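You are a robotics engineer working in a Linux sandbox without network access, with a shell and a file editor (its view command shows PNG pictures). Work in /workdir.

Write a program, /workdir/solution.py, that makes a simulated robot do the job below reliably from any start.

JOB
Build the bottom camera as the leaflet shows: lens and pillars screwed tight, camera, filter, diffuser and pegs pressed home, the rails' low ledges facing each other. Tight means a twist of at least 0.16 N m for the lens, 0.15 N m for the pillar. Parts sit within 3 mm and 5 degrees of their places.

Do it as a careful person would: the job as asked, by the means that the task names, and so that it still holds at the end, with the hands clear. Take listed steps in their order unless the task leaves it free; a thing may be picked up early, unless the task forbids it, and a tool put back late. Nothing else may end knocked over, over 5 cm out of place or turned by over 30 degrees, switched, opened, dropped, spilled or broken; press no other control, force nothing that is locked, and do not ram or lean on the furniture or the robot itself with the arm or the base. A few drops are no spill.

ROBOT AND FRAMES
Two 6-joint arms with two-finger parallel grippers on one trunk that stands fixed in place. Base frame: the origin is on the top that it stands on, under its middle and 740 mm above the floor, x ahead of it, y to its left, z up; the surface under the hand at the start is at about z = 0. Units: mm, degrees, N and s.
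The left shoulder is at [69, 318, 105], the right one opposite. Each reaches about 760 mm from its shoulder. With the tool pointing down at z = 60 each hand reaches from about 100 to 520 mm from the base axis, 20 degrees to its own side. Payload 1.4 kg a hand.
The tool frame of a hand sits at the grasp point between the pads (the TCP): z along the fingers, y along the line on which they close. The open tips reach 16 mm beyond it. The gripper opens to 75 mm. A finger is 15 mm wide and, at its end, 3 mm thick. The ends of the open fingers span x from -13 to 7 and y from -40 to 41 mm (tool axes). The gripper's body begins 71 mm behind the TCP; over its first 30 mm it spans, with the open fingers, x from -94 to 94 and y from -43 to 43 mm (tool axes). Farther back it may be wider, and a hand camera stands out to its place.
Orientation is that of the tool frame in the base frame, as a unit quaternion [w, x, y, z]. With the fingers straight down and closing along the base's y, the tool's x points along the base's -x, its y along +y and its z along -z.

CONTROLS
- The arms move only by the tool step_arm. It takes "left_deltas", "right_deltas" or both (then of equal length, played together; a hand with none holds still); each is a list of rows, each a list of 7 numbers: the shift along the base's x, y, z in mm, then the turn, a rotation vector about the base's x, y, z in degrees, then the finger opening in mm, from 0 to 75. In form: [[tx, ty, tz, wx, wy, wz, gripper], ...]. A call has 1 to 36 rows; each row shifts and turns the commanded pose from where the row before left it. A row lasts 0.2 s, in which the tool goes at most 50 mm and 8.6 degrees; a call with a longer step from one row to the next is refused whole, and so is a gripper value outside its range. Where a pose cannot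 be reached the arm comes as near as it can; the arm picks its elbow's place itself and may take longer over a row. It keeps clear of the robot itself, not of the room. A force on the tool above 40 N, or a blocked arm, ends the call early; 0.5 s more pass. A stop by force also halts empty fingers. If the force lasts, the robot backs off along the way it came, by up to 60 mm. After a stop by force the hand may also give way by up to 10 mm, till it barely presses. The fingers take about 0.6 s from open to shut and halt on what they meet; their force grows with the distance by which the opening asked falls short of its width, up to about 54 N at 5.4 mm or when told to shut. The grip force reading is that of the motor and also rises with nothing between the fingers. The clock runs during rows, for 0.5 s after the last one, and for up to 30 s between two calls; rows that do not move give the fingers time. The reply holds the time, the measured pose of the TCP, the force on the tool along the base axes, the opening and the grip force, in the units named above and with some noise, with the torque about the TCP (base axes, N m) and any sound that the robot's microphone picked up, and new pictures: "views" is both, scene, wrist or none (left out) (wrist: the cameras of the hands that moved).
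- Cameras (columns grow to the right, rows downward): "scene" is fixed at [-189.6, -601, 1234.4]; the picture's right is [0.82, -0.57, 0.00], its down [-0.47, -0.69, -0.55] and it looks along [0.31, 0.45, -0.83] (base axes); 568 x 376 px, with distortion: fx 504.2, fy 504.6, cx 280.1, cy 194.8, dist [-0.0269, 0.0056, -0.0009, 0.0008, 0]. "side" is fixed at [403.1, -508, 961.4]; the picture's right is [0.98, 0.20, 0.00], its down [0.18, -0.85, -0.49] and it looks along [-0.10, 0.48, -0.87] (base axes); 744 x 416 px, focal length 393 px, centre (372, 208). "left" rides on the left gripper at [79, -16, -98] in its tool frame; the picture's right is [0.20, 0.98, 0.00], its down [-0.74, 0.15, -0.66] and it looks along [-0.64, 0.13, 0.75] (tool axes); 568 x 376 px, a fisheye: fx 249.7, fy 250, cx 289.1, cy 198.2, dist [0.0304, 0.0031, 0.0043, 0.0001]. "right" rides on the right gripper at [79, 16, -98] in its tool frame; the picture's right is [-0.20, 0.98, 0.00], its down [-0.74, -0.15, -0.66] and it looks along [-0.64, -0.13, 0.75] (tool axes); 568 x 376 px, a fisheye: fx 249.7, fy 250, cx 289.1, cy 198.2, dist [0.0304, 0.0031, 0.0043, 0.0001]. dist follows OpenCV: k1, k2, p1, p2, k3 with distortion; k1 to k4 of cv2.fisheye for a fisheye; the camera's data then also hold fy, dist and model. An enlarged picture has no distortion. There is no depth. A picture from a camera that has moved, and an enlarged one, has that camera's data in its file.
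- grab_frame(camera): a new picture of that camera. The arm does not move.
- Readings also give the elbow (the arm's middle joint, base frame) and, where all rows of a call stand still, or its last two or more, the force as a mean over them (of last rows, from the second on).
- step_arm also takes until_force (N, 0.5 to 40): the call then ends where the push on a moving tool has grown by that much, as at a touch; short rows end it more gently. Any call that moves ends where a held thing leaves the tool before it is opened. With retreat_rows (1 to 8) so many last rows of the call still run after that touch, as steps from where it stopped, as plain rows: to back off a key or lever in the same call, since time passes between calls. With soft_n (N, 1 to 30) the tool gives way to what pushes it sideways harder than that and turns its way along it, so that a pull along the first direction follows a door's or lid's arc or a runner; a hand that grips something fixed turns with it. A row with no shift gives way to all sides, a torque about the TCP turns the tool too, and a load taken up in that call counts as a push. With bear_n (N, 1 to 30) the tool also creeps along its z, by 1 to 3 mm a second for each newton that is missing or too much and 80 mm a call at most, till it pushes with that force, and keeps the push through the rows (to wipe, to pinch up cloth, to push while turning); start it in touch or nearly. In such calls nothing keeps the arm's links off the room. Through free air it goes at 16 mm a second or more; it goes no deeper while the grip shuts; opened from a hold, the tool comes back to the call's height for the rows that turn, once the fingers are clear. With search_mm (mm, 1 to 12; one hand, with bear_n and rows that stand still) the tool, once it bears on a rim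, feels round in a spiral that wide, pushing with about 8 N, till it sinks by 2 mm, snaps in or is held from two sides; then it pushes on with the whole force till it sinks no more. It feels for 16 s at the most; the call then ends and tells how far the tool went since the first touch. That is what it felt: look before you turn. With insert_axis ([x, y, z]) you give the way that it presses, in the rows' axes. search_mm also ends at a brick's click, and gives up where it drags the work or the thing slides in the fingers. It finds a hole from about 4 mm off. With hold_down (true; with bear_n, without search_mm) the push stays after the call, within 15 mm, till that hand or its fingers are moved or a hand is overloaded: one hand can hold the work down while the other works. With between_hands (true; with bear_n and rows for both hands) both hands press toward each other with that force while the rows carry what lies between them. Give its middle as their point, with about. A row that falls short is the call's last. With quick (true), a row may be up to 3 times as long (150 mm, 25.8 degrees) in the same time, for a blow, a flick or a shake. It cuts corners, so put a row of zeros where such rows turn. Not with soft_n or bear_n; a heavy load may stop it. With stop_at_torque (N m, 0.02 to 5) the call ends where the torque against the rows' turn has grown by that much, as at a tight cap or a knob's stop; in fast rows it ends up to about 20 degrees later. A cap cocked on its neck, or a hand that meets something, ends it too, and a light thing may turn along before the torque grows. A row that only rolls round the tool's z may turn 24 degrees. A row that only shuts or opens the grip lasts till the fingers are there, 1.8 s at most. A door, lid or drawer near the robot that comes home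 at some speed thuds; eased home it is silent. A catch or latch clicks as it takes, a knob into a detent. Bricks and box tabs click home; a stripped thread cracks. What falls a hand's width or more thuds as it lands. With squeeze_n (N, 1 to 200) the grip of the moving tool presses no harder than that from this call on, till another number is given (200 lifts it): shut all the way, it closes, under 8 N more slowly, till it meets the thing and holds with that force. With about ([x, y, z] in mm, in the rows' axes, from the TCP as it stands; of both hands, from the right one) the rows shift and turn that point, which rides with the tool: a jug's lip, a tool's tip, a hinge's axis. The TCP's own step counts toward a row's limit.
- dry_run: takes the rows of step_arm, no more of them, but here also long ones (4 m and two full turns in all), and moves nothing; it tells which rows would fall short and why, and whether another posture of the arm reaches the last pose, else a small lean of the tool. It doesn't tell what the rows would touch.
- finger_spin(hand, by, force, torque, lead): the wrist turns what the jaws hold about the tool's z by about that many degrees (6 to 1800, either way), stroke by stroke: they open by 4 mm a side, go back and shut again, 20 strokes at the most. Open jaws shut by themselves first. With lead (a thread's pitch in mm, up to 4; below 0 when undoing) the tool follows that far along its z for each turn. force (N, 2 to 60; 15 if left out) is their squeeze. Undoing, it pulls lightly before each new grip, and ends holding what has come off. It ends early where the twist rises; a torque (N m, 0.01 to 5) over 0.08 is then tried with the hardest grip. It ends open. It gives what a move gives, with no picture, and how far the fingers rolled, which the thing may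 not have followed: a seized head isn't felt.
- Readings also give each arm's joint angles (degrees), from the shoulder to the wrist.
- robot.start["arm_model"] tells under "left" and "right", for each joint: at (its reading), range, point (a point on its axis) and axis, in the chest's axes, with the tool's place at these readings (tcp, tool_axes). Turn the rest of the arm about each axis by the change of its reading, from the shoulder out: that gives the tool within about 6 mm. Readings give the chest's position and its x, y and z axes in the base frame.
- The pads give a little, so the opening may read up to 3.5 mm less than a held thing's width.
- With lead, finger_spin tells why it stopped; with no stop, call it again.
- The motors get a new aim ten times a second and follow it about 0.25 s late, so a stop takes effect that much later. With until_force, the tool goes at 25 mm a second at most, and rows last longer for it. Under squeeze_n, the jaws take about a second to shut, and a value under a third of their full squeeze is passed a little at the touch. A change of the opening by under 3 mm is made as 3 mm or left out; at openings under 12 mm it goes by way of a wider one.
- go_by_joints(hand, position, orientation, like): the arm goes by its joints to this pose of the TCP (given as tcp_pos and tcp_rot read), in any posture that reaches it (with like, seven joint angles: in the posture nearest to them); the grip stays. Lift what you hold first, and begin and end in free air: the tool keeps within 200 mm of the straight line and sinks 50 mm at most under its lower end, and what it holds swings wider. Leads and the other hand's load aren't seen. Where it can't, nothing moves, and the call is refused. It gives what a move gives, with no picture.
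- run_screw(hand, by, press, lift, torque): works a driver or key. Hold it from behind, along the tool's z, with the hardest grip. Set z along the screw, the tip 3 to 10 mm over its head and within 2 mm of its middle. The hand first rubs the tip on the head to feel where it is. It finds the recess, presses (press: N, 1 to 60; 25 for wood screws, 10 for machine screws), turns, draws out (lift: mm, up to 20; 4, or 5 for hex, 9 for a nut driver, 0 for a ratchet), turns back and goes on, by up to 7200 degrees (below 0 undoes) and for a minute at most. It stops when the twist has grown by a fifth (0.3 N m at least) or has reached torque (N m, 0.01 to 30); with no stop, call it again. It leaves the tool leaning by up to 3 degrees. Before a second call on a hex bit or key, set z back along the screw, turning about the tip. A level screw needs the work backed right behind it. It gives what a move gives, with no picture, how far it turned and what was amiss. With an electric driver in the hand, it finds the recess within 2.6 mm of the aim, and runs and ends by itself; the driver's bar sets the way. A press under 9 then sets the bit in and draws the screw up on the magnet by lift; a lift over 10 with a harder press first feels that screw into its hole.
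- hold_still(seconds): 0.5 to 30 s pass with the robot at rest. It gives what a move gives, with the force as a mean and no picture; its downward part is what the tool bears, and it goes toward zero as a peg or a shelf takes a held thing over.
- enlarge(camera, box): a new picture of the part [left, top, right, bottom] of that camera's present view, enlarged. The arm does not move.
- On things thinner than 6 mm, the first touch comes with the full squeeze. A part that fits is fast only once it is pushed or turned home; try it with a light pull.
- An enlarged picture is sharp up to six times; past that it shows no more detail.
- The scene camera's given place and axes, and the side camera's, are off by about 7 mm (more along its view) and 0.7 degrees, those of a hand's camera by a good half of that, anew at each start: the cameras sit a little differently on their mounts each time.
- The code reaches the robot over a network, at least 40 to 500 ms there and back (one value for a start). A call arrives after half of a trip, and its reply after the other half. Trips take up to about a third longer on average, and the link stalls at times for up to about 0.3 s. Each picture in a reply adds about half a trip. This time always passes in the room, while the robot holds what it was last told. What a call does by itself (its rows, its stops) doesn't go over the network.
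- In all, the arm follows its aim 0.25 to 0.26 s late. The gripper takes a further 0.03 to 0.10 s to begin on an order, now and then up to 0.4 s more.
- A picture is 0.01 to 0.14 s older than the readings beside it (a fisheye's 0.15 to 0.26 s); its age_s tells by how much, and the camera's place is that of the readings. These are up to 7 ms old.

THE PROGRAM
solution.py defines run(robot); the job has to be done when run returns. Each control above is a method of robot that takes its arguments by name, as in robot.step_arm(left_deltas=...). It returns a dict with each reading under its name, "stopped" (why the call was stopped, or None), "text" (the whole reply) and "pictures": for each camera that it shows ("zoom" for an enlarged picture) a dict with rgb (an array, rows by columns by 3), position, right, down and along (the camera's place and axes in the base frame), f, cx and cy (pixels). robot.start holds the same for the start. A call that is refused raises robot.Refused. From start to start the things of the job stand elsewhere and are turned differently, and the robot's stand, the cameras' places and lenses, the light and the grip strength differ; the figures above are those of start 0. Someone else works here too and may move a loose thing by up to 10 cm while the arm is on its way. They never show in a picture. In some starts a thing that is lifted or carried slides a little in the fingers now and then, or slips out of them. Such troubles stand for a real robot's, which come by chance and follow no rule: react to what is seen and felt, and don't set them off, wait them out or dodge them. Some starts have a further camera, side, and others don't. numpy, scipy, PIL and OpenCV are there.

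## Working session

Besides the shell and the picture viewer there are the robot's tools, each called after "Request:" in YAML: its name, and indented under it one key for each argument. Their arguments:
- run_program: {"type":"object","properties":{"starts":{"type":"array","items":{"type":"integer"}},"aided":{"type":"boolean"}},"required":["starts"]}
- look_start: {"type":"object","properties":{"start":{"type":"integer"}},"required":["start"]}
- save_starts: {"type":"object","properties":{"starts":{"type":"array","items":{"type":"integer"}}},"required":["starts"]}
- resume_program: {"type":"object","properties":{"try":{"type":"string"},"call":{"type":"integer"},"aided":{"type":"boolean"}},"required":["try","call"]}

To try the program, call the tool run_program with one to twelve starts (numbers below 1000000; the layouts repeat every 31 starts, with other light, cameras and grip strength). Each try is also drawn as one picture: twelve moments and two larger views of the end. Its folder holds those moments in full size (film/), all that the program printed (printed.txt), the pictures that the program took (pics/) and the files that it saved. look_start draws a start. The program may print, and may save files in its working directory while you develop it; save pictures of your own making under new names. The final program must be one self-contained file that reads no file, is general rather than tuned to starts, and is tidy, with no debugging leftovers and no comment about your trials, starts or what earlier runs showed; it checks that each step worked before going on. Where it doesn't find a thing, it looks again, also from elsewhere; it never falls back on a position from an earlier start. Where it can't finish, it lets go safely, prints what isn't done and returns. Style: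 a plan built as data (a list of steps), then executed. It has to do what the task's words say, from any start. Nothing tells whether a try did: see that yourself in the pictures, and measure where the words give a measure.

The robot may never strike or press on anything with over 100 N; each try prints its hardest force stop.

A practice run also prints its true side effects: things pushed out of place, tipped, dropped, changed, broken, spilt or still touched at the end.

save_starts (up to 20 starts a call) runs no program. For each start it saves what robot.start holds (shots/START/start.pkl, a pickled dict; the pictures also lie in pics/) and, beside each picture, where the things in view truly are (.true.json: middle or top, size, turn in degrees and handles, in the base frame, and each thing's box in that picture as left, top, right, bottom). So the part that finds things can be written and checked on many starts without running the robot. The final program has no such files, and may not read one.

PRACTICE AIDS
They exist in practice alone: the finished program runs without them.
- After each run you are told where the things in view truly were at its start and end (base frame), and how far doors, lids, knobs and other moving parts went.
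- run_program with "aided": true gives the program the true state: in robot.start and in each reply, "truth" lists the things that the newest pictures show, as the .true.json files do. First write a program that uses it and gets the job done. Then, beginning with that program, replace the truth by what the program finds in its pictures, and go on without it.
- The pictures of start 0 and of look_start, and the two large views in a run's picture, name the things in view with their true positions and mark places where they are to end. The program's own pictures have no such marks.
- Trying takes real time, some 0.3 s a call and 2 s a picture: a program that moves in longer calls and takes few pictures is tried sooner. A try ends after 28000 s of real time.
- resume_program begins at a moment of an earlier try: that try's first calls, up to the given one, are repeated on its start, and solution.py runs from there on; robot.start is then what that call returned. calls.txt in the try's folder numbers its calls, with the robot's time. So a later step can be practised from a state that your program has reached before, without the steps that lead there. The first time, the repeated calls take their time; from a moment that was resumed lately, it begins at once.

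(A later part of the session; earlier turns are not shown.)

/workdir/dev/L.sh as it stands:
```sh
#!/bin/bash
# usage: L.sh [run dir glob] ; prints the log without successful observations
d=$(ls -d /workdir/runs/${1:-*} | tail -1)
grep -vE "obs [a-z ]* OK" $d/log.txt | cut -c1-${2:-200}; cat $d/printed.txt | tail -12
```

Request:
run_program:
  starts: [6,14]
  aided: true

```text
start 6: the program ran to its end; ended at 3486 s after 1578 calls; force stops 1, the hardest at 40 N; side effects: none; picture: runs/040_start6/film.png
truly, at the start (base frame, mm): camera base middle [371.0, -281.0, 13.0], turned 74.0 degrees; carrier plate middle [210.0, -515.0, 21.0], turned 159.0 degrees; ring light middle [233.0, -737.0, 14.0], turned -148.0 degrees; board rail middle [495.0, -64.0, 8.0], turned -100.0 degrees; board rail middle [145.0, -233.0, 8.0], turned 92.0 degrees; camera middle [110.0, -4.0, 23.0], turned 51.0 degrees; lens middle [488.0, 193.0, 17.0], turned 114.0 degrees; lens filter middle [198.0, -136.0, 6.0], turned 45.0 degrees; pillar middle [210.0, 36.0, 13.0], turned -98.0 degrees; pillar middle [589.0, 144.0, 13.0], turned -159.0 degrees; pillar middle [373.0, -95.0, 13.0], turned 142.0 degrees; pillar middle [419.0, 21.0, 13.0], turned 109.0 degrees; diffuser ring middle [603.0, -542.0, 8.0], turned -5.0 degrees; brass peg middle [327.0, 169.0, 40.0], turned -96.0 degrees; brass peg middle [321.0, 119.0, 40.0], turned -96.0 degrees; brass peg middle [316.0, 69.0, 40.0], turned -96.0 degrees
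truly, at the end (base frame, mm): camera base middle [371.0, -281.0, 13.0], turned 74.0 degrees; carrier plate middle [371.0, -281.0, 102.0], turned -107.0 degrees; ring light middle [371.0, -281.0, 113.0], turned -75.0 degrees; board rail middle [398.0, -288.0, 157.0], turned -107.0 degrees; board rail middle [345.0, -272.0, 157.0], turned 73.0 degrees; camera middle [371.0, -281.0, 37.0], turned -16.0 degrees; lens middle [371.0, -281.0, 79.0], turned -49.0 degrees; lens filter middle [371.0, -281.0, 101.0], turned 7.0 degrees; pillar middle [403.0, -365.0, 61.0], turned -126.0 degrees; pillar middle [444.0, -227.0, 61.0], turned -46.0 degrees; pillar middle [299.0, -335.0, 61.0], turned 164.0 degrees; pillar middle [340.0, -197.0, 61.0], turned 110.0 degrees; diffuser ring middle [371.0, -281.0, 130.0], turned 37.0 degrees; brass peg middle [417.0, -227.0, 125.0], turned 177.0 degrees; brass peg middle [326.0, -334.0, 125.0], turned -121.0 degrees; brass peg middle [379.0, -350.0, 125.0], turned -133.0 degrees
pillar: the pillar is not where it was
pillar: the pillar has slid in the fingers
pillar: the pillar doesn't go into its seat
pillar: the pillar is not where it was
pillar: the place is out of reach
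rail: the arm was stopped: stopped in row 10 (right hand): the force on the tool passed its limit at 40 N (the readings are from after the stop); the commanded pose is now the measured one

start 14: the program ran to its end; ended at 1872 s after 790 calls; force stops 0; side effects: none; picture: runs/040_start14/film.png
truly, at the start (base frame, mm): camera base middle [371.0, -58.0, 13.0], turned -91.0 degrees; carrier plate middle [422.0, -344.0, 21.0], turned -101.0 degrees; ring light middle [129.0, -460.0, 14.0], turned 17.0 degrees; board rail middle [486.0, -18.0, 8.0], turned -82.0 degrees; board rail middle [493.0, -195.0, 8.0], turned -92.0 degrees; camera middle [220.0, -32.0, 23.0], turned -119.0 degrees; lens middle [162.0, 61.0, 17.0], turned -177.0 degrees; lens filter middle [335.0, 168.0, 6.0], turned -101.0 degrees; pillar middle [315.0, 326.0, 13.0], turned -10.0 degrees; pillar middle [333.0, 432.0, 13.0], turned -115.0 degrees; pillar middle [452.0, 431.0, 13.0], turned -63.0 degrees; pillar middle [224.0, 390.0, 13.0], turned -87.0 degrees; diffuser ring middle [510.0, -511.0, 8.0], turned -170.0 degrees; brass peg middle [432.0, 308.0, 40.0], turned -87.0 degrees; brass peg middle [434.0, 258.0, 40.0], turned -87.0 degrees; brass peg middle [437.0, 208.0, 40.0], turned -87.0 degrees
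truly, at the end (base frame, mm): camera base middle [371.0, -58.0, 13.0], turned -91.0 degrees; carrier plate middle [422.0, -344.0, 21.0], turned -101.0 degrees; ring light middle [129.0, -460.0, 14.0], turned 17.0 degrees; board rail middle [486.0, -18.0, 8.0], turned -82.0 degrees; board rail middle [493.0, -195.0, 8.0], turned -92.0 degrees; camera middle [371.0, -58.0, 37.0], turned 179.0 degrees; lens middle [249.0, 119.0, 26.0], turned -1.0 degrees; lens filter middle [335.0, 168.0, 6.0], turned -101.0 degrees; pillar middle [315.0, 326.0, 13.0], turned -10.0 degrees; pillar middle [333.0, 432.0, 13.0], turned -115.0 degrees; pillar middle [452.0, 431.0, 13.0], turned -63.0 degrees; pillar middle [224.0, 390.0, 13.0], turned -87.0 degrees; diffuser ring middle [510.0, -511.0, 8.0], turned -170.0 degrees; brass peg middle [432.0, 308.0, 40.0], turned -87.0 degrees; brass peg middle [434.0, 258.0, 40.0], turned -87.0 degrees; brass peg middle [437.0, 208.0, 40.0], turned -87.0 degrees
lens: the arm was stopped: stopped in row 28 (left hand): the held thing left the tool; the commanded pose is now the measured one
lens: the lens can't be found
lens: the lens can't be found
lens: the lens can't be found
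lens: the lens can't be found
lens: the lens can't be found
lens: the lens can't be found
lens: the lens can't be found
```

```bash
cd /workdir; dev/L.sh 040_start14 220 | grep -v "miss \[" | sed -n '/STEP 1 /,$p' | head -90
```

```text
[143 393] STEP 1 lens cpu 120 MB 113
[143 393] ROUTE lens [('right', 18, array([ 237., -201.,   17.,  -80.,   62.,   80.])), ('left', 23, array([ 137.,  146.,    0.,   -0.,   -0., -109.])), ('right', 1, array([368., -68.,  56.,   0.,   0.,  -2.]))] 14.9
[179 478]    TEXT step_arm stopped in row 28 (left hand): the held thing left the tool; the commanded pose is now the measured one
[179 478] TROUBLE the arm was stopped: stopped in row 28 (left hand): the held thing left the tool; the commanded pose is now the measured one
[188 491]      obs lens BAD q0.26 v1.0 s21 [ 10.24 -35.54   0.25  -0.12  -0.03  18.79] 0.54s
[191 496]      obs lens BAD q0.25 v1.0 s16 [ 18.01 -20.76   1.48  -0.05  -0.41  -2.3 ] 0.60s
[194 502]      obs lens BAD q0.29 v1.0 s14 [ 10.64 -26.73   0.34  -0.11  -0.     4.65] 0.61s
[198 517]    CONFIRM lens [ 48.9  375.    43.38] 0.59 [0.16] 0
[201 534]    CONFIRM lens [ 48.64 376.5   43.33] 0.57 [0.23 0.26] 0
[204 546]    CONFIRM lens [255.22 111.44  24.12] 0.54 [0.18] 0
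[232 608]    CONFIRM lens [253.63 111.96  24.12] 0.7 [0.22] 0
[235 617]    CONFIRM lens [360.78 -23.78  32.08] 0.67 [0.28 0.24] 0
[238 628]    CONFIRM lens [254.49 111.02  17.  ] 0.65 [0.21 0.18] 0
[265 689]    CONFIRM lens [ 135.57 -471.05   49.84] 0.73 [0.4] 0
[267 695]    CONFIRM lens [ 135.57 -471.05   49.84] 0.73 [0.3] 0
[269 698]    CONFIRM lens [ 137.03 -465.8    45.59] 0.73 [0.24 0.28] 0
[271 702]    CONFIRM lens [ 122.79 -469.44   17.  ] 0.71 [0.39 0.33] 0
[273 708]    CONFIRM lens [ 122.79 -469.44   17.  ] 0.71 [0.17 0.12] 0
[273 708] TROUBLE the lens can't be found
[278 720]      obs lens BAD q0.19 v1.0 s21 [ 12.17 -31.89   1.5   -0.27  -0.05   4.16] 0.53s
[281 725]      obs lens BAD q0.17 v1.0 s10 [ 19.93 -11.51   0.37  -0.02   0.06   3.89] 0.52s
[284 730]      obs lens BAD q0.28 v1.0 s16 [  7.76 -30.47   0.14  -0.09  -0.1    9.47] 0.53s
[287 734]    CONFIRM lens [254.79 109.98  24.12] 0.67 [0.29] 0
[289 737]    CONFIRM lens [321.23 166.11  33.91] 0.61 [0.44] 0
[291 742]    CONFIRM lens [321.23 166.11  33.91] 0.61 [0.31] 0
[293 747]    CONFIRM lens [321.23 166.11  33.91] 0.61 [0.37] 0
[295 752]    CONFIRM lens [-30.   423.74  17.  ] 0.6 [0.04 0.04] 0
[323 813]    CONFIRM lens [251.83 112.15  24.12] 0.71 [0.23] 0
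[325 816]    CONFIRM lens [253.31 110.72  17.  ] 0.68 [0.22 0.21] 0
[328 825]    CONFIRM lens [357.52 -28.42  38.59] 0.67 [0.26 0.17] 0
[356 889]    CONFIRM lens [ 134.89 -477.24   43.08] 0.75 [0.2  0.23] 0
[358 892]      obs ring light BAD q0.56 v1.0 s2 [ 0.58 -0.04  0.79  0.14 -0.39  0.03] 0.52s
[358 892]    CONFIRM lens [ 130.1  -469.28   24.12] 0.75 [0.21] 0
[360 895]    CONFIRM lens [ 122.07 -470.9    17.  ] 0.74 [0.19 0.2 ] 0
[360 895] TROUBLE the lens can't be found
[365 907]      obs lens BAD q0.19 v1.0 s24 [ 15.79 -35.1    0.93  -0.24  -0.18  15.8 ] 0.58s
[368 912]      obs lens BAD q0.27 v1.0 s12 [  6.5  -19.71   0.18  -0.06   0.15  -8.67] 0.65s
[371 917]      obs lens BAD q0.22 v1.0 s15 [  9.25 -16.06   0.18  -0.09  -0.01 -16.47] 0.64s
[374 924]    CONFIRM lens [142.8 403.4  17. ] 0.62 [0. 0.] 0
[376 927]    CONFIRM lens [141.93 386.37  17.  ] 0.61 [0.03 0.03] 0
[378 931]    CONFIRM lens [143.79 415.54  24.12] 0.55 [0.] 0
[406 990]    CONFIRM lens [253.84 111.46  24.12] 0.69 [0.19] 0
[408 993]    CONFIRM lens [252.67 110.99  17.  ] 0.69 [0.19 0.24] 0
[411 1003]    CONFIRM lens [363.44 -23.83  31.17] 0.67 [0.23 0.32] 0
[440 1072]    CONFIRM lens [249.07 116.25  17.  ] 0.72 [0.23 0.26] 0
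[443 1081]      obs base BAD q0.60 v0.5 s1 [0.05 1.23 0.08 0.11 0.01 0.25] 0.32s
[443 1081]    CONFIRM lens [361.87 -24.18  31.06] 0.71 [0.2  0.21] 0
[445 1086]    CONFIRM lens [ 129.98 -471.49   24.12] 0.65 [0.24] 0
[445 1086] TROUBLE the lens can't be found
[450 1096]      obs lens BAD q0.22 v1.0 s23 [ 14.95 -35.56  -0.14  -0.1   -0.16  20.52] 0.54s
[453 1101]      obs lens BAD q0.25 v1.0 s21 [ 30.56 -12.42   0.11  -0.03  -0.03  -3.04] 0.55s
[456 1106]      obs lens BAD q0.30 v1.0 s13 [  9.35 -26.09  -0.49  -0.07  -0.09   3.56] 0.55s
[460 1117]    CONFIRM lens [322.19 -51.94  33.47] 0.6 [0.3  0.24] 0
[463 1131]    CONFIRM lens [ 80.92 368.46  42.16] 0.57 [0.28] 0
[466 1143]    CONFIRM lens [322.67 159.86  34.02] 0.56 [0.39] 0
[468 1147]    CONFIRM lens [322.67 159.86  34.02] 0.56 [0.54] 0.0
[470 1152]    CONFIRM lens [322.67 159.86  34.02] 0.56 [0.42] 0.0
[472 1157]    CONFIRM lens [322.67 159.86  34.02] 0.56 [0.53] 0.0
[500 1218]    CONFIRM lens [252.89 111.98  24.12] 0.66 [0.21] 0
[502 1221]    CONFIRM lens [253.74 113.8   17.  ] 0.65 [0.25 0.28] 0
[505 1231]    CONFIRM lens [365.41 -24.14  34.27] 0.63 [0.27 0.25] 0
[533 1293]    CONFIRM lens [ 134.45 -471.47   46.49] 0.75 [0.24] 0
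[535 1296]    CONFIRM lens [ 139.03 -473.18   43.34] 0.72 [0.2  0.21] 0
[537 1299]    CONFIRM lens [ 129.28 -468.02   24.12] 0.71 [0.17] 0
[537 1299] TROUBLE the lens can't be found
[542 1311]      obs lens BAD q0.16 v1.0 s19 [ 12.25 -29.61   1.15  -0.2    0.07   2.75] 0.88s
[545 1316]      obs lens BAD q0.25 v1.0 s14 [  8.74 -14.02  -0.47  -0.08  -0.13 -16.71] 0.71s
[548 1325]      obs lens BAD q0.30 v1.0 s18 [ 16.08 -20.25   0.53  -0.07  -0.28 -10.86] 0.71s
[551 1331]    CONFIRM lens [254.   111.99  17.  ] 0.57 [0.19 0.3 ] 0
[554 1342]    CONFIRM lens [322.88 -33.43  30.11] 0.57 [0.16 0.2 ] 0
[557 1353]    CONFIRM lens [246.91 114.77  24.12] 0.55 [0.23] 0
[585 1416]    CONFIRM lens [251.12 112.53  24.12] 0.7 [0.26] 0
[587 1419]    CONFIRM lens [250.67 112.64  17.  ] 0.65 [0.22 0.26] 0
[590 1429]    CONFIRM lens [361.51 -23.37  32.51] 0.64 [0.21 0.23] 0
[618 1493]    CONFIRM lens [ 134.8  -472.63   43.17] 0.76 [0.29 0.24] 0
[620 1500]      obs camera BAD q0.56 v0.9 s1 [-0.17  0.17  0.12 -0.02  0.   -0.19] 0.02s
[620 1500]    CONFIRM lens [352.54 -22.73  28.69] 0.7 [0.27 0.3 ] 0
[622 1506]    CONFIRM lens [ 135.83 -473.48   51.29] 0.7 [0.25] 0
[622 1506] TROUBLE the lens can't be found
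[627 1517]      obs lens BAD q0.22 v1.0 s20 [ 10.3  -34.2    0.36  -0.12   0.04  16.86] 0.55s
[630 1522]      obs lens BAD q0.23 v1.0 s14 [  8.06 -11.93   0.23  -0.04   0.1  -19.46] 0.57s
[633 1528]      obs lens BAD q0.27 v1.0 s28 [ 29.05 -23.54   1.48  -0.08  -0.02   1.76] 0.60s
[637 1539]    CONFIRM lens [ 337.71 -280.08   17.  ] 0.66 [0.19 0.18] 0
[639 1542]    CONFIRM lens [ 342.32 -297.09   17.  ] 0.64 [0.18 0.23] 0
[641 1544]    CONFIRM lens [ 331.27 -284.82   24.12] 0.57 [0.18] 0
[670 1610]    CONFIRM lens [250.1  112.74  17.  ] 0.7 [0.22 0.24] 0
[673 1619]    CONFIRM lens [353.42 -23.08  30.61] 0.68 [0.12 0.13] 0
[676 1630]    CONFIRM lens [253.86 111.1   24.12] 0.67 [0.21] 0
[703 1688]    CONFIRM lens [ 136.39 -472.33   43.3 ] 0.75 [0.24 0.24] 0
[705 1693]    CONFIRM lens [ 129.81 -474.2    37.31] 0.72 [0.24] 0
```

View /workdir/runs/040_start14/film.png

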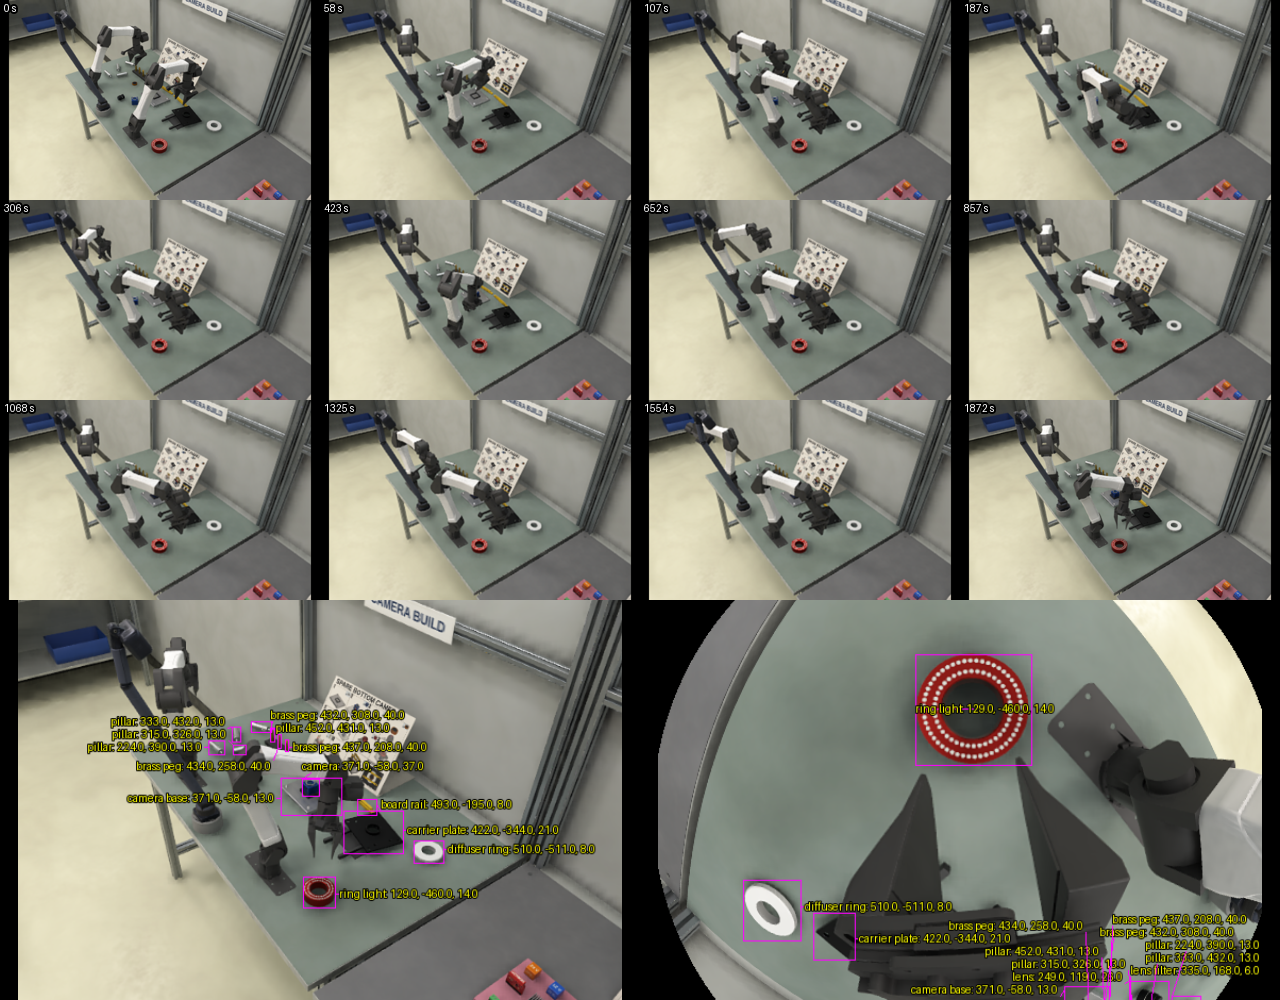

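```bash
cd /workdir/runs; ls -la --time-style=full-iso 040_start6/*.pkl 040_start6/*.txt 040_start6/film.png 040_start14/*.pkl 040_start14/*.txt 040_start14/film.png | awk '{print $7,$9}' | sort; grep -h "STEP\|FINISHED" 040_start6/log.txt; uptime; ps aux --sort=-%cpu | head -5
```

```text
00:00:00.000000000 040_start14/calls.txt
00:00:00.000000000 040_start14/film.png
00:00:00.000000000 040_start6/calls.txt
00:00:00.000000000 040_start6/film.png
19:26:53.049162763 040_start6/c0.pkl
19:27:11.469162763 040_start14/c0.pkl
19:28:37.421162763 040_start14/c1.pkl
19:29:09.065162763 040_start6/c1.pkl
19:33:43.173162763 040_start6/c2.pkl
19:34:51.785162763 040_start6/c3.pkl
19:51:43.957162763 040_start14/texts.txt
19:51:44.534778272 040_start14/printed.txt
19:51:44.537162763 040_start14/log.txt
19:55:08.561162763 040_start6/c4.pkl
20:00:47.673162763 040_start6/c5.pkl
20:07:32.581162763 040_start6/c6.pkl
20:14:19.389162763 040_start6/c7.pkl
20:15:48.685162763 040_start6/c8.pkl
20:17:12.265162763 040_start6/c9.pkl
20:19:57.457162763 040_start6/c10.pkl
20:23:01.073162763 040_start6/c11.pkl
20:26:13.061162763 040_start6/c12.pkl
20:28:54.109162763 040_start6/c13.pkl
20:35:38.553162763 040_start6/c14.pkl
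20:36:05.089162763 040_start6/printed.txt
20:38:09.693162763 040_start6/c15.pkl
20:41:27.805162763 040_start6/c16.pkl
20:41:35.597529563 040_start6/texts.txt
20:41:35.601162763 040_start6/log.txt
[107 311] STEP 0 camera cpu 100 MB 127
[159 412] STEP 1 lens cpu 110 MB 125
[279 704] STEP 2 filter cpu 131 MB 125
[312 765] STEP 3 pillar cpu 137 MB 125
[758 1724] STEP 4 pillar cpu 252 MB 125
[885 2033] STEP 5 pillar cpu 280 MB 125
[1047 2396] STEP 6 pillar cpu 317 MB 125
[1194 2733] STEP 7 plate cpu 343 MB 125
[1225 2787] STEP 8 ring light cpu 351 MB 125
[1254 2839] STEP 9 diffuser cpu 356 MB 125
[1309 2937] STEP 10 peg cpu 365 MB 125
[1344 3004] STEP 11 peg cpu 375 MB 125
[1387 3085] STEP 12 peg cpu 389 MB 125
[1422 3156] STEP 13 peg cpu 402 MB 125
[1481 3273] STEP 14 rail cpu 428 MB 125
[1526 3358] STEP 15 rail cpu 445 MB 146
[1578 3486] FINISHED cpu 466
 20:45:28 up 15:24,  0 users,  load average: 0.11, 0.08, 0.08
USER       PID %CPU %MEM    VSZ   RSS TTY      STAT START   TIME COMMAND
root         1  0.4  0.3  64620 13700 ?        S<Ll 05:20   3:56 /process_api --firecracker-init --addr 0.0.0.0:2024 --max-ws-buffer-size 32768 --block-local-connections --log-vsock-port 5002 --control-vsock-port 5001 --listen-vsock-port 2024 --tcp-readiness-only --auth-required
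root        43  0.1  0.0      0     0 ?        SN   05:20   1:40 [khugepaged]
root     11308  0.1  0.0      0     0 ?        I    20:44   0:00 [kdamond.0]
```

```bash
cd /workdir/runs; for d in 039_*; do echo $d $(stat -c %y $d/c0.pkl | cut -c12-19) $(stat -c %y $d/log.txt | cut -c12-19) $(tail -1 $d/log.txt); done; df -h /workdir | tail -1; du -sh /workdir/runs
```

```text
039_start0 16:57:05 18:34:00 [1625 3645] FINISHED cpu 883
039_start10 16:56:09 18:00:37 [1111 3035] FINISHED cpu 655
039_start12 16:57:41 18:10:08 [1250 3248] FINISHED cpu 725
039_start13 16:56:55 17:14:02 [441 1040] FINISHED cpu 344
039_start14 16:59:10 17:32:21 [649 1707] FINISHED cpu 480
039_start15 16:57:17 18:06:48 [1264 3024] FINISHED cpu 757
039_start33 16:54:24 17:22:05 [472 1262] FINISHED cpu 407
039_start34 16:58:46 18:15:44 [1487 3389] FINISHED cpu 919
039_start37 16:56:11 18:07:47 [1293 3142] FINISHED cpu 733
039_start4 16:57:10 17:59:07 [1119 2694] FINISHED cpu 791
039_start40 16:58:15 17:54:53 [1153 2750] FINISHED cpu 650
039_start8 16:58:31 17:45:19 [741 2151] FINISHED cpu 687
/dev/vda        252G   13G   70G  15% /
8.7G	/workdir/runs
```

```bash
cd /workdir/runs/040_start14; ls ov | tr '\n' ' ' | cut -c1-900; cd /workdir/dev; python mont.py 4,320,320 ../runs/040_start14/ov/{0204,0232,0238,0287,0323,0325,0406,0440}.jpg; cat src/2_shape.py | sed -n '/^def base_shape/,$p'
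```

```text
0003.jpg 0005.jpg 0009.jpg 0011.jpg 0015.jpg 0017.jpg 0019.jpg 0021.jpg 0023.jpg 0026.jpg 0027.jpg 0029.jpg 0031.jpg 0033.jpg 0035.jpg 0037.jpg 0040.jpg 0042.jpg 0044.jpg 0046.jpg 0048.jpg 0050.jpg 0052.jpg 0054.jpg 0056.jpg 0058.jpg 0060.jpg 0063.jpg 0065.jpg 0067.jpg 0069.jpg 0071.jpg 0073.jpg 0075.jpg 0078.jpg 0081.jpg 0083.jpg 0085.jpg 0087.jpg 0089.jpg 0092.jpg 0094.jpg 0096.jpg 0098.jpg 0100.jpg 0102.jpg 0104.jpg 0106.jpg 0108.jpg 0110.jpg 0114.jpg 0116.jpg 0118.jpg 0120.jpg 0123.jpg 0125.jpg 0126.jpg 0128.jpg 0130.jpg 0132.jpg 0135.jpg 0143.jpg 0146.jpg 0148.jpg 0150.jpg 0152.jpg 0155.jpg 0157.jpg 0159.jpg 0163.jpg 0169.jpg 0171.jpg 0173.jpg 0175.jpg 0178.jpg 0188.jpg 0191.jpg 0194.jpg 0198.jpg 0201.jpg 0204.jpg 0232.jpg 0235.jpg 0238.jpg 0265.jpg 0267.jpg 0269.jpg 0271.jpg 0273.jpg 0278.jpg 0281.jpg 0284.jpg 0287.jpg 0289.jpg 0291.jpg 0293.jpg 0295.jpg 0323.jpg 0325.jpg 0328.jpg 
def base_shape():
    shape = Shape()
    shape.box((-88, -70, 0), (88, 70, 14), rounding=1.4, crease=False)
    for a, b in CORNERS:
        shape.cylinder(4, 14, 25.7, (72.2 * a, 54.2 * b), ends=(1,))
    inner, outer, top = 22.65, 28.25, 23.2
    for side in turned(EZ, [0, 90, 180, 270]):
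        out, across = side[:3, 0], side[:3, 1]
        ends = apply(side, np.array([(inner, -outer, 14), (outer, outer, top)]))
        shape.solid(ends.min(0), ends.max(0))
        for reach, normal in ((outer, out), (inner, -out)):
            for z, widths in ((14, (99, 99)), (top, (9, 5.6))):
                middle = out * reach + z * EZ
                shape.line(middle - across * reach, middle + across * reach, normal, EZ, widths=widths)
    return shape


def camera_shape():
    shape = Shape()
    shape.box((-22, -22, 0), (22, 22, 40), rounding=2, crease=False)
    shape.cylinder(17, 40, 45, bore=12.9, ends=(1,))
    shape.rim((0, 0, 40), 17, (1, 0), (0, 1))
    return shape


def lens_shape():
    shape = Shape()
    shape.cylinder(12, 0, 4, ends=(-1,))
    shape.cylinder(17, 4, 40)
    shape.cylinder(14.8, 40, 48, ends=(1,))
    for z in (20.8, 22.1):
        shape.rim((0, 0, z), 17, (1, 0), (1, 0))
    shape.rim((0, 0, 48), 12, (0, 1), (0, 1))
    return shape


def filter_shape():
    shape = Shape()
    shape.cylinder(19, 0, 12, rounding=1, crease=False)
    shape.rim((0, 0, 12), 15, (0, 1), (0, 1))
    return shape


def pillar_shape():
    shape = Shape()
    shape.cylinder(13, 0, 80, rounding=0.7)
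    shape.cylinder(3.6, 80, 90, ends=())
    shape.cylinder(3.6, 90, 93, top_radius=2.2, ends=(1,))
    return shape


def plate_shape():
    shape = Shape()
    shape.box((-84, -66, 0), (84, 66, 6))
    shape.cylinder(25, 6, 16, bore=21.3, ends=(1,))
    shape.rim((0, 0, 6), 25, (1, 0), (0, 1))
    for a, b in CORNERS:
        shape.rim((72 * a, 54 * b, 6), 4.6, (-1, 0), (0, 1))
        shape.rim((64 * a, 28 * b, 6), 4.4, (-1, 0), (0, 1))
    return shape


def light_shape():
    shape = Shape()
    shape.cylinder(46, 0, 28, bore=26.2)
    return shape


def diffuser_shape():
    shape = Shape()
    shape.cylinder(25.5, 0, 6, bore=21.5, ends=(-1,))
    shape.cylinder(46, 6, 14.5, bore=21.5, ends=(-1,))
    shape.cylinder(46, 14.5, 16, top_radius=44.5, bore=21.5, ends=(1,), crease=False)
    shape.rim((0, 0, 14.5), 46, (1, 0), (0.7, 0.7))
    return shape


def peg_shape(shape=None, place=(0, 0, 0)):
    shape, at, z = shape or Shape(), place[:2], place[2]
    shape.cylinder(2.6, z - 0.5, z + 1, at, top_radius=3.6, ends=(-1,))
    shape.cylinder(3.6, z + 1, z + 8, at, ends=())
    shape.cylinder(7, z + 8, z + 58.3, at, ends=(1,), rounding=0.6, crease=False)
    shape.rim((*at, z + 8), 7, (1, 0), (0, -1))
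    shape.cylinder(3, z + 58.3, z + 64, at, ends=())
    shape.cylinder(3, z + 64, z + 67.4, at, top_radius=1.6, ends=(1,), crease=False)
    return shape


def rail_shape():
    shape = Shape()
    shape.box((-78, -7, 0), (78, 7, 10))
    shape.box((-56, -2.5, 10), (56, 7, 16))
    for x in (-64, 64):
        shape.rim((x, 0, 10), 3.4, (-1, 0), (0, 1))
    return shape


def holder_shape(pegs=()):
    shape = Shape()
    shape.box((-101, -22.3, 0), (101, 22.3, 13.5), crease=False)
    for place in pegs:
        peg_shape(shape, place)
    return shape


class Obstacles:
    """The table and a set of posed shapes, asked for their distance from balls."""

    FAR = 30.0

    def __init__(self, posed_shapes, bench):
        self.solids, self.bench, boxes = [], bench, []
        for T, shape in posed_shapes:
            for centre, half, is_round, bore in shape.solids:
                frame = T @ pose(centre)
                self.solids.append((inv(frame).astype(np.float32), half, is_round, bore))
                boxes.append(frame[:3, 3] + np.outer((-1, 1), np.abs(frame[:3, :3]) @ half))
        self.low, self.high = np.array(boxes).transpose(1, 0, 2)

    def gaps(self, points, radii, floor=0):
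        """For each row of balls, the least gap between them and anything."""
        gaps = np.minimum(self.FAR, (points[..., 2] - radii - floor).min(1))
        points, reach = points.astype(np.float32), radii.max() + self.FAR
        low, high = points.min(1)[:, None] - reach, points.max(1)[:, None] + reach
        near = ((self.low < high) & (self.high > low)).all(2)
        for i in np.flatnonzero(near.any(0)):
            to_local, half, is_round, bore = self.solids[i]
            x, y, z = np.abs(apply(to_local, points[near[:, i]])).transpose(2, 0, 1)
            if is_round:
                radius = np.hypot(x, y)
                side = np.maximum(radius - half[0], bore - radius)
            else:
                side = np.maximum(x - half[0], y - half[1])
            gap = (np.maximum(side, z - half[2]) - radii).min(1)
            gaps[near[:, i]] = np.minimum(gaps[near[:, i]], gap)
        return gaps
python3.13: can't open file '/workdir/dev/mont.py': [Errno 2] No such file or directory
```

View /workdir/pics/m.png

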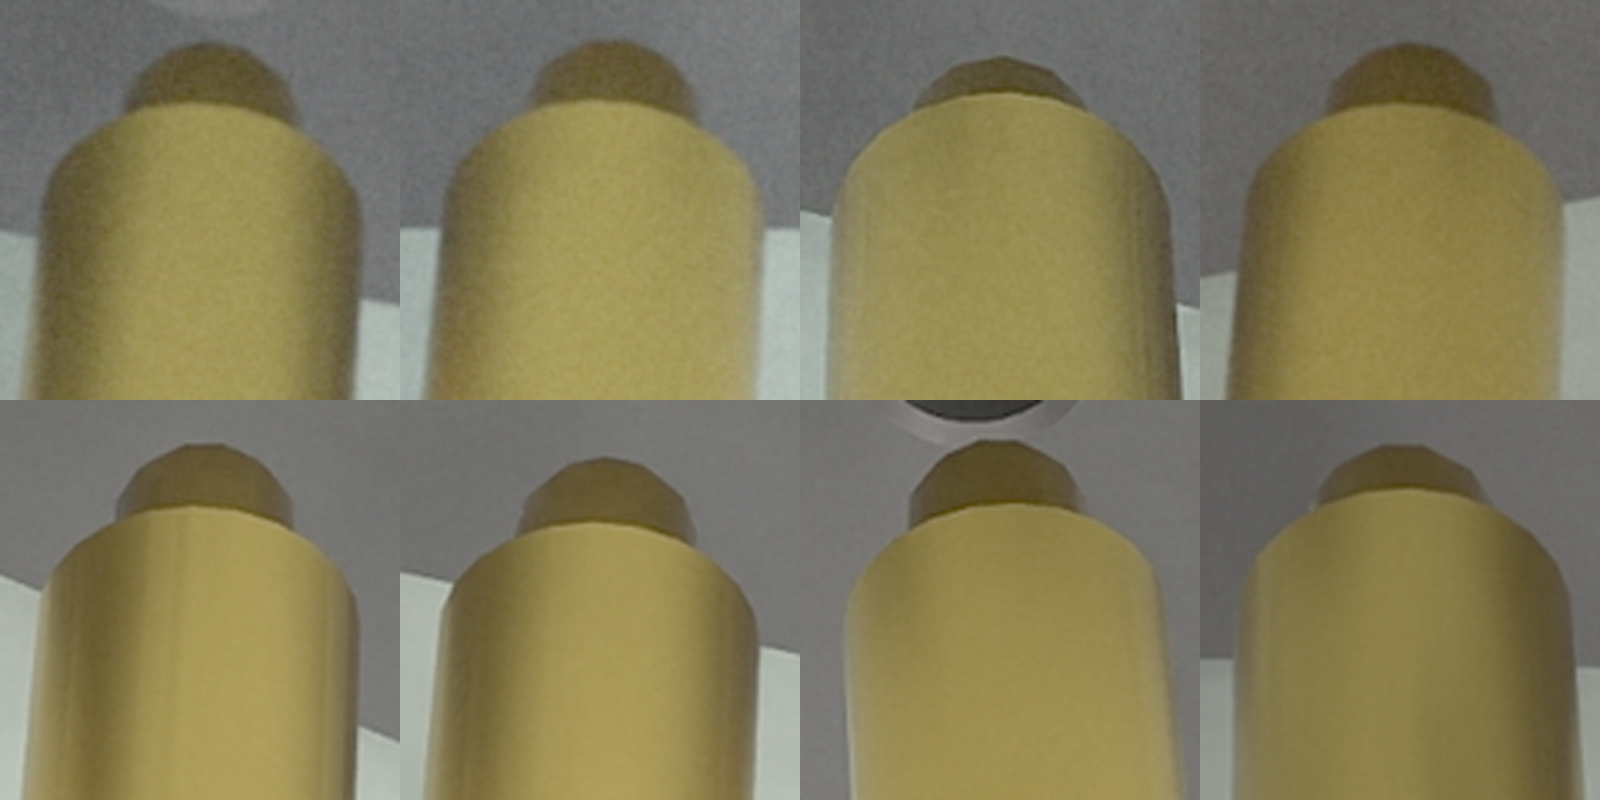

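```bash
cd /workdir; cat mont.py; python mont.py 4,320,320 runs/040_start14/ov/{0204,0232,0238,0287,0323,0325,0406,0440}.jpg; grep -n "lens" runs/040_start14/log.txt | sed -n 1,60p | cut -c1-200 | tail -30
```

```text
import cv2,numpy as np,sys,glob
def mont(files,out,cols=3,w=568,h=376,label=True):
    ims=[]
    for f in files:
        im=cv2.imread(f) if isinstance(f,str) else f
        s=min(w/im.shape[1],h/im.shape[0])
        im=cv2.resize(im,None,fx=s,fy=s,interpolation=cv2.INTER_AREA if s<1 else cv2.INTER_CUBIC)
        c=np.zeros((h,w,3),np.uint8); c[:im.shape[0],:im.shape[1]]=im[:h,:w]
        if label and isinstance(f,str): cv2.putText(c,f.split('/')[-1][:-4],(4,14),0,0.5,(0,255,255),1)
        ims.append(c)
    while len(ims)%cols: ims.append(np.zeros((h,w,3),np.uint8))
    cv2.imwrite(out,np.vstack([np.hstack(ims[r:r+cols]) for r in range(0,len(ims),cols)]))
if __name__=='__main__':
    cols,w,h=map(int,sys.argv[1].split(','))
    mont(sys.argv[2:],'pics/m.png',cols,w,h)
216:[58 151]      obs lens OK  q0.40 v0.9 s2 [ 0.05 -7.34  0.24 -0.01 -0.03  8.04] 0.10s
217:[58 151]      obs lens OK  q0.29 v0.9 s2 [ 2.99 -0.62 -0.59 -0.04  0.07  8.29] 0.10s
250:[60 163]      obs lens OK  q0.34 v0.7 s6 [ 13.82   0.65  -0.21  -0.02  -0.1  -15.33] 0.11s
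251:[60 163]      obs lens OK  q0.38 v0.7 s11 [  6.98  12.47  -0.18  -0.03  -0.14 -20.59] 0.10s
268:[63 180]      obs lens OK  q0.29 v1.0 s0 [-0.74 -0.31 -1.38 -0.07  0.18 -2.26] 0.11s
269:[63 180]      obs lens OK  q0.29 v1.0 s0 [ 0.95 -0.54 -0.81 -0.17  0.21  1.87] 0.11s
270:[63 180]      obs lens OK  q0.26 v0.9 s1 [-8.14 -0.87  0.1  -0.07  0.11  3.3 ] 0.11s
271:[63 180]      obs lens OK  q0.39 v0.9 s2 [-4.57  1.38 -0.25 -0.13  0.12 -9.51] 0.11s
272:[63 180]      obs lens OK  q0.34 v1.0 s7 [-2.96  2.55 -1.7  -0.12 -0.09 18.33] 0.11s
273:[63 180]      obs lens OK  q0.26 v1.0 s6 [11.36  2.01 -0.22 -0.07  0.02 16.37] 0.11s
274:[63 180]      obs lens OK  q0.31 v1.0 s15 [38.54 -1.18  7.45  0.54 -1.45 -6.4 ] 0.11s
275:[63 180]      obs lens OK  q0.24 v1.0 s1 [ 3.12  8.    1.11  0.14 -0.13 -2.85] 0.10s
276:[63 180]      obs lens OK  q0.65 v0.2 s6 [-24.01   9.43  -0.38   0.01   0.42  -2.57] 0.09s
277:[63 180]      obs lens OK  q0.71 v0.2 s7 [-24.05  10.62  -0.14   0.     0.44   0.19] 0.09s
299:[65 187]      obs lens OK  q0.23 v1.0 s0 [ 4.28 -3.65 -0.02  0.05 -0.    1.62] 0.10s
300:[65 187]      obs lens OK  q0.18 v1.0 s1 [-8.31  1.91 -1.72 -0.05  0.24  2.02] 0.10s
301:[65 187]      obs lens OK  q0.32 v1.0 s4 [ -1.15   9.62   0.86   0.18  -0.15 -11.53] 0.09s
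302:[65 187]      obs lens OK  q0.32 v1.0 s4 [  7.9    4.19   1.09   0.19  -0.16 -12.87] 0.10s
303:[65 187]      obs lens OK  q0.33 v1.0 s8 [-14.48  14.76   2.04   0.13   0.24  12.16] 0.09s
304:[65 187]      obs lens OK  q0.30 v1.0 s2 [-0.46  8.73  0.17  0.12  0.04  8.18] 0.10s
305:[65 187]      obs lens OK  q0.20 v1.0 s0 [-2.04 -1.56  0.32  0.02 -0.04 -2.31] 0.09s
306:[65 187]      obs lens OK  q0.32 v1.0 s16 [ 1.24 39.28  1.3   0.44 -0.12  4.32] 0.10s
307:[65 187]      obs lens OK  q0.29 v1.0 s0 [ 2.36  5.86 -0.32  0.04  0.02  1.02] 0.10s
308:[65 187]      obs lens OK  q0.34 v1.0 s8 [  2.88 -13.34  -0.78  -0.2    0.09  19.15] 0.10s
340:[67 196]      obs lens OK  q0.29 v1.0 s13 [-12.37   9.21  -1.38  -0.23   0.13  24.89] 0.10s
341:[67 196]      obs lens OK  q0.35 v1.0 s12 [  0.37 -19.68   0.01  -0.36  -0.01  20.65] 0.10s
342:[67 196]      obs lens OK  q0.40 v1.0 s15 [-7.05 26.89  0.8   0.28 -0.01 13.69] 0.09s
343:[67 196]      obs lens OK  q0.34 v1.0 s23 [-4.03 41.83 -1.23  0.04  0.17 20.93] 0.10s
344:[67 196]      obs lens OK  q0.20 v1.0 s0 [-3.01  3.    0.45  0.03  0.05  3.44] 0.10s
345:[67 196]      obs lens OK  q0.24 v1.0 s1 [ 1.48  3.71  0.54  0.04  0.01 -2.9 ] 0.10s
```

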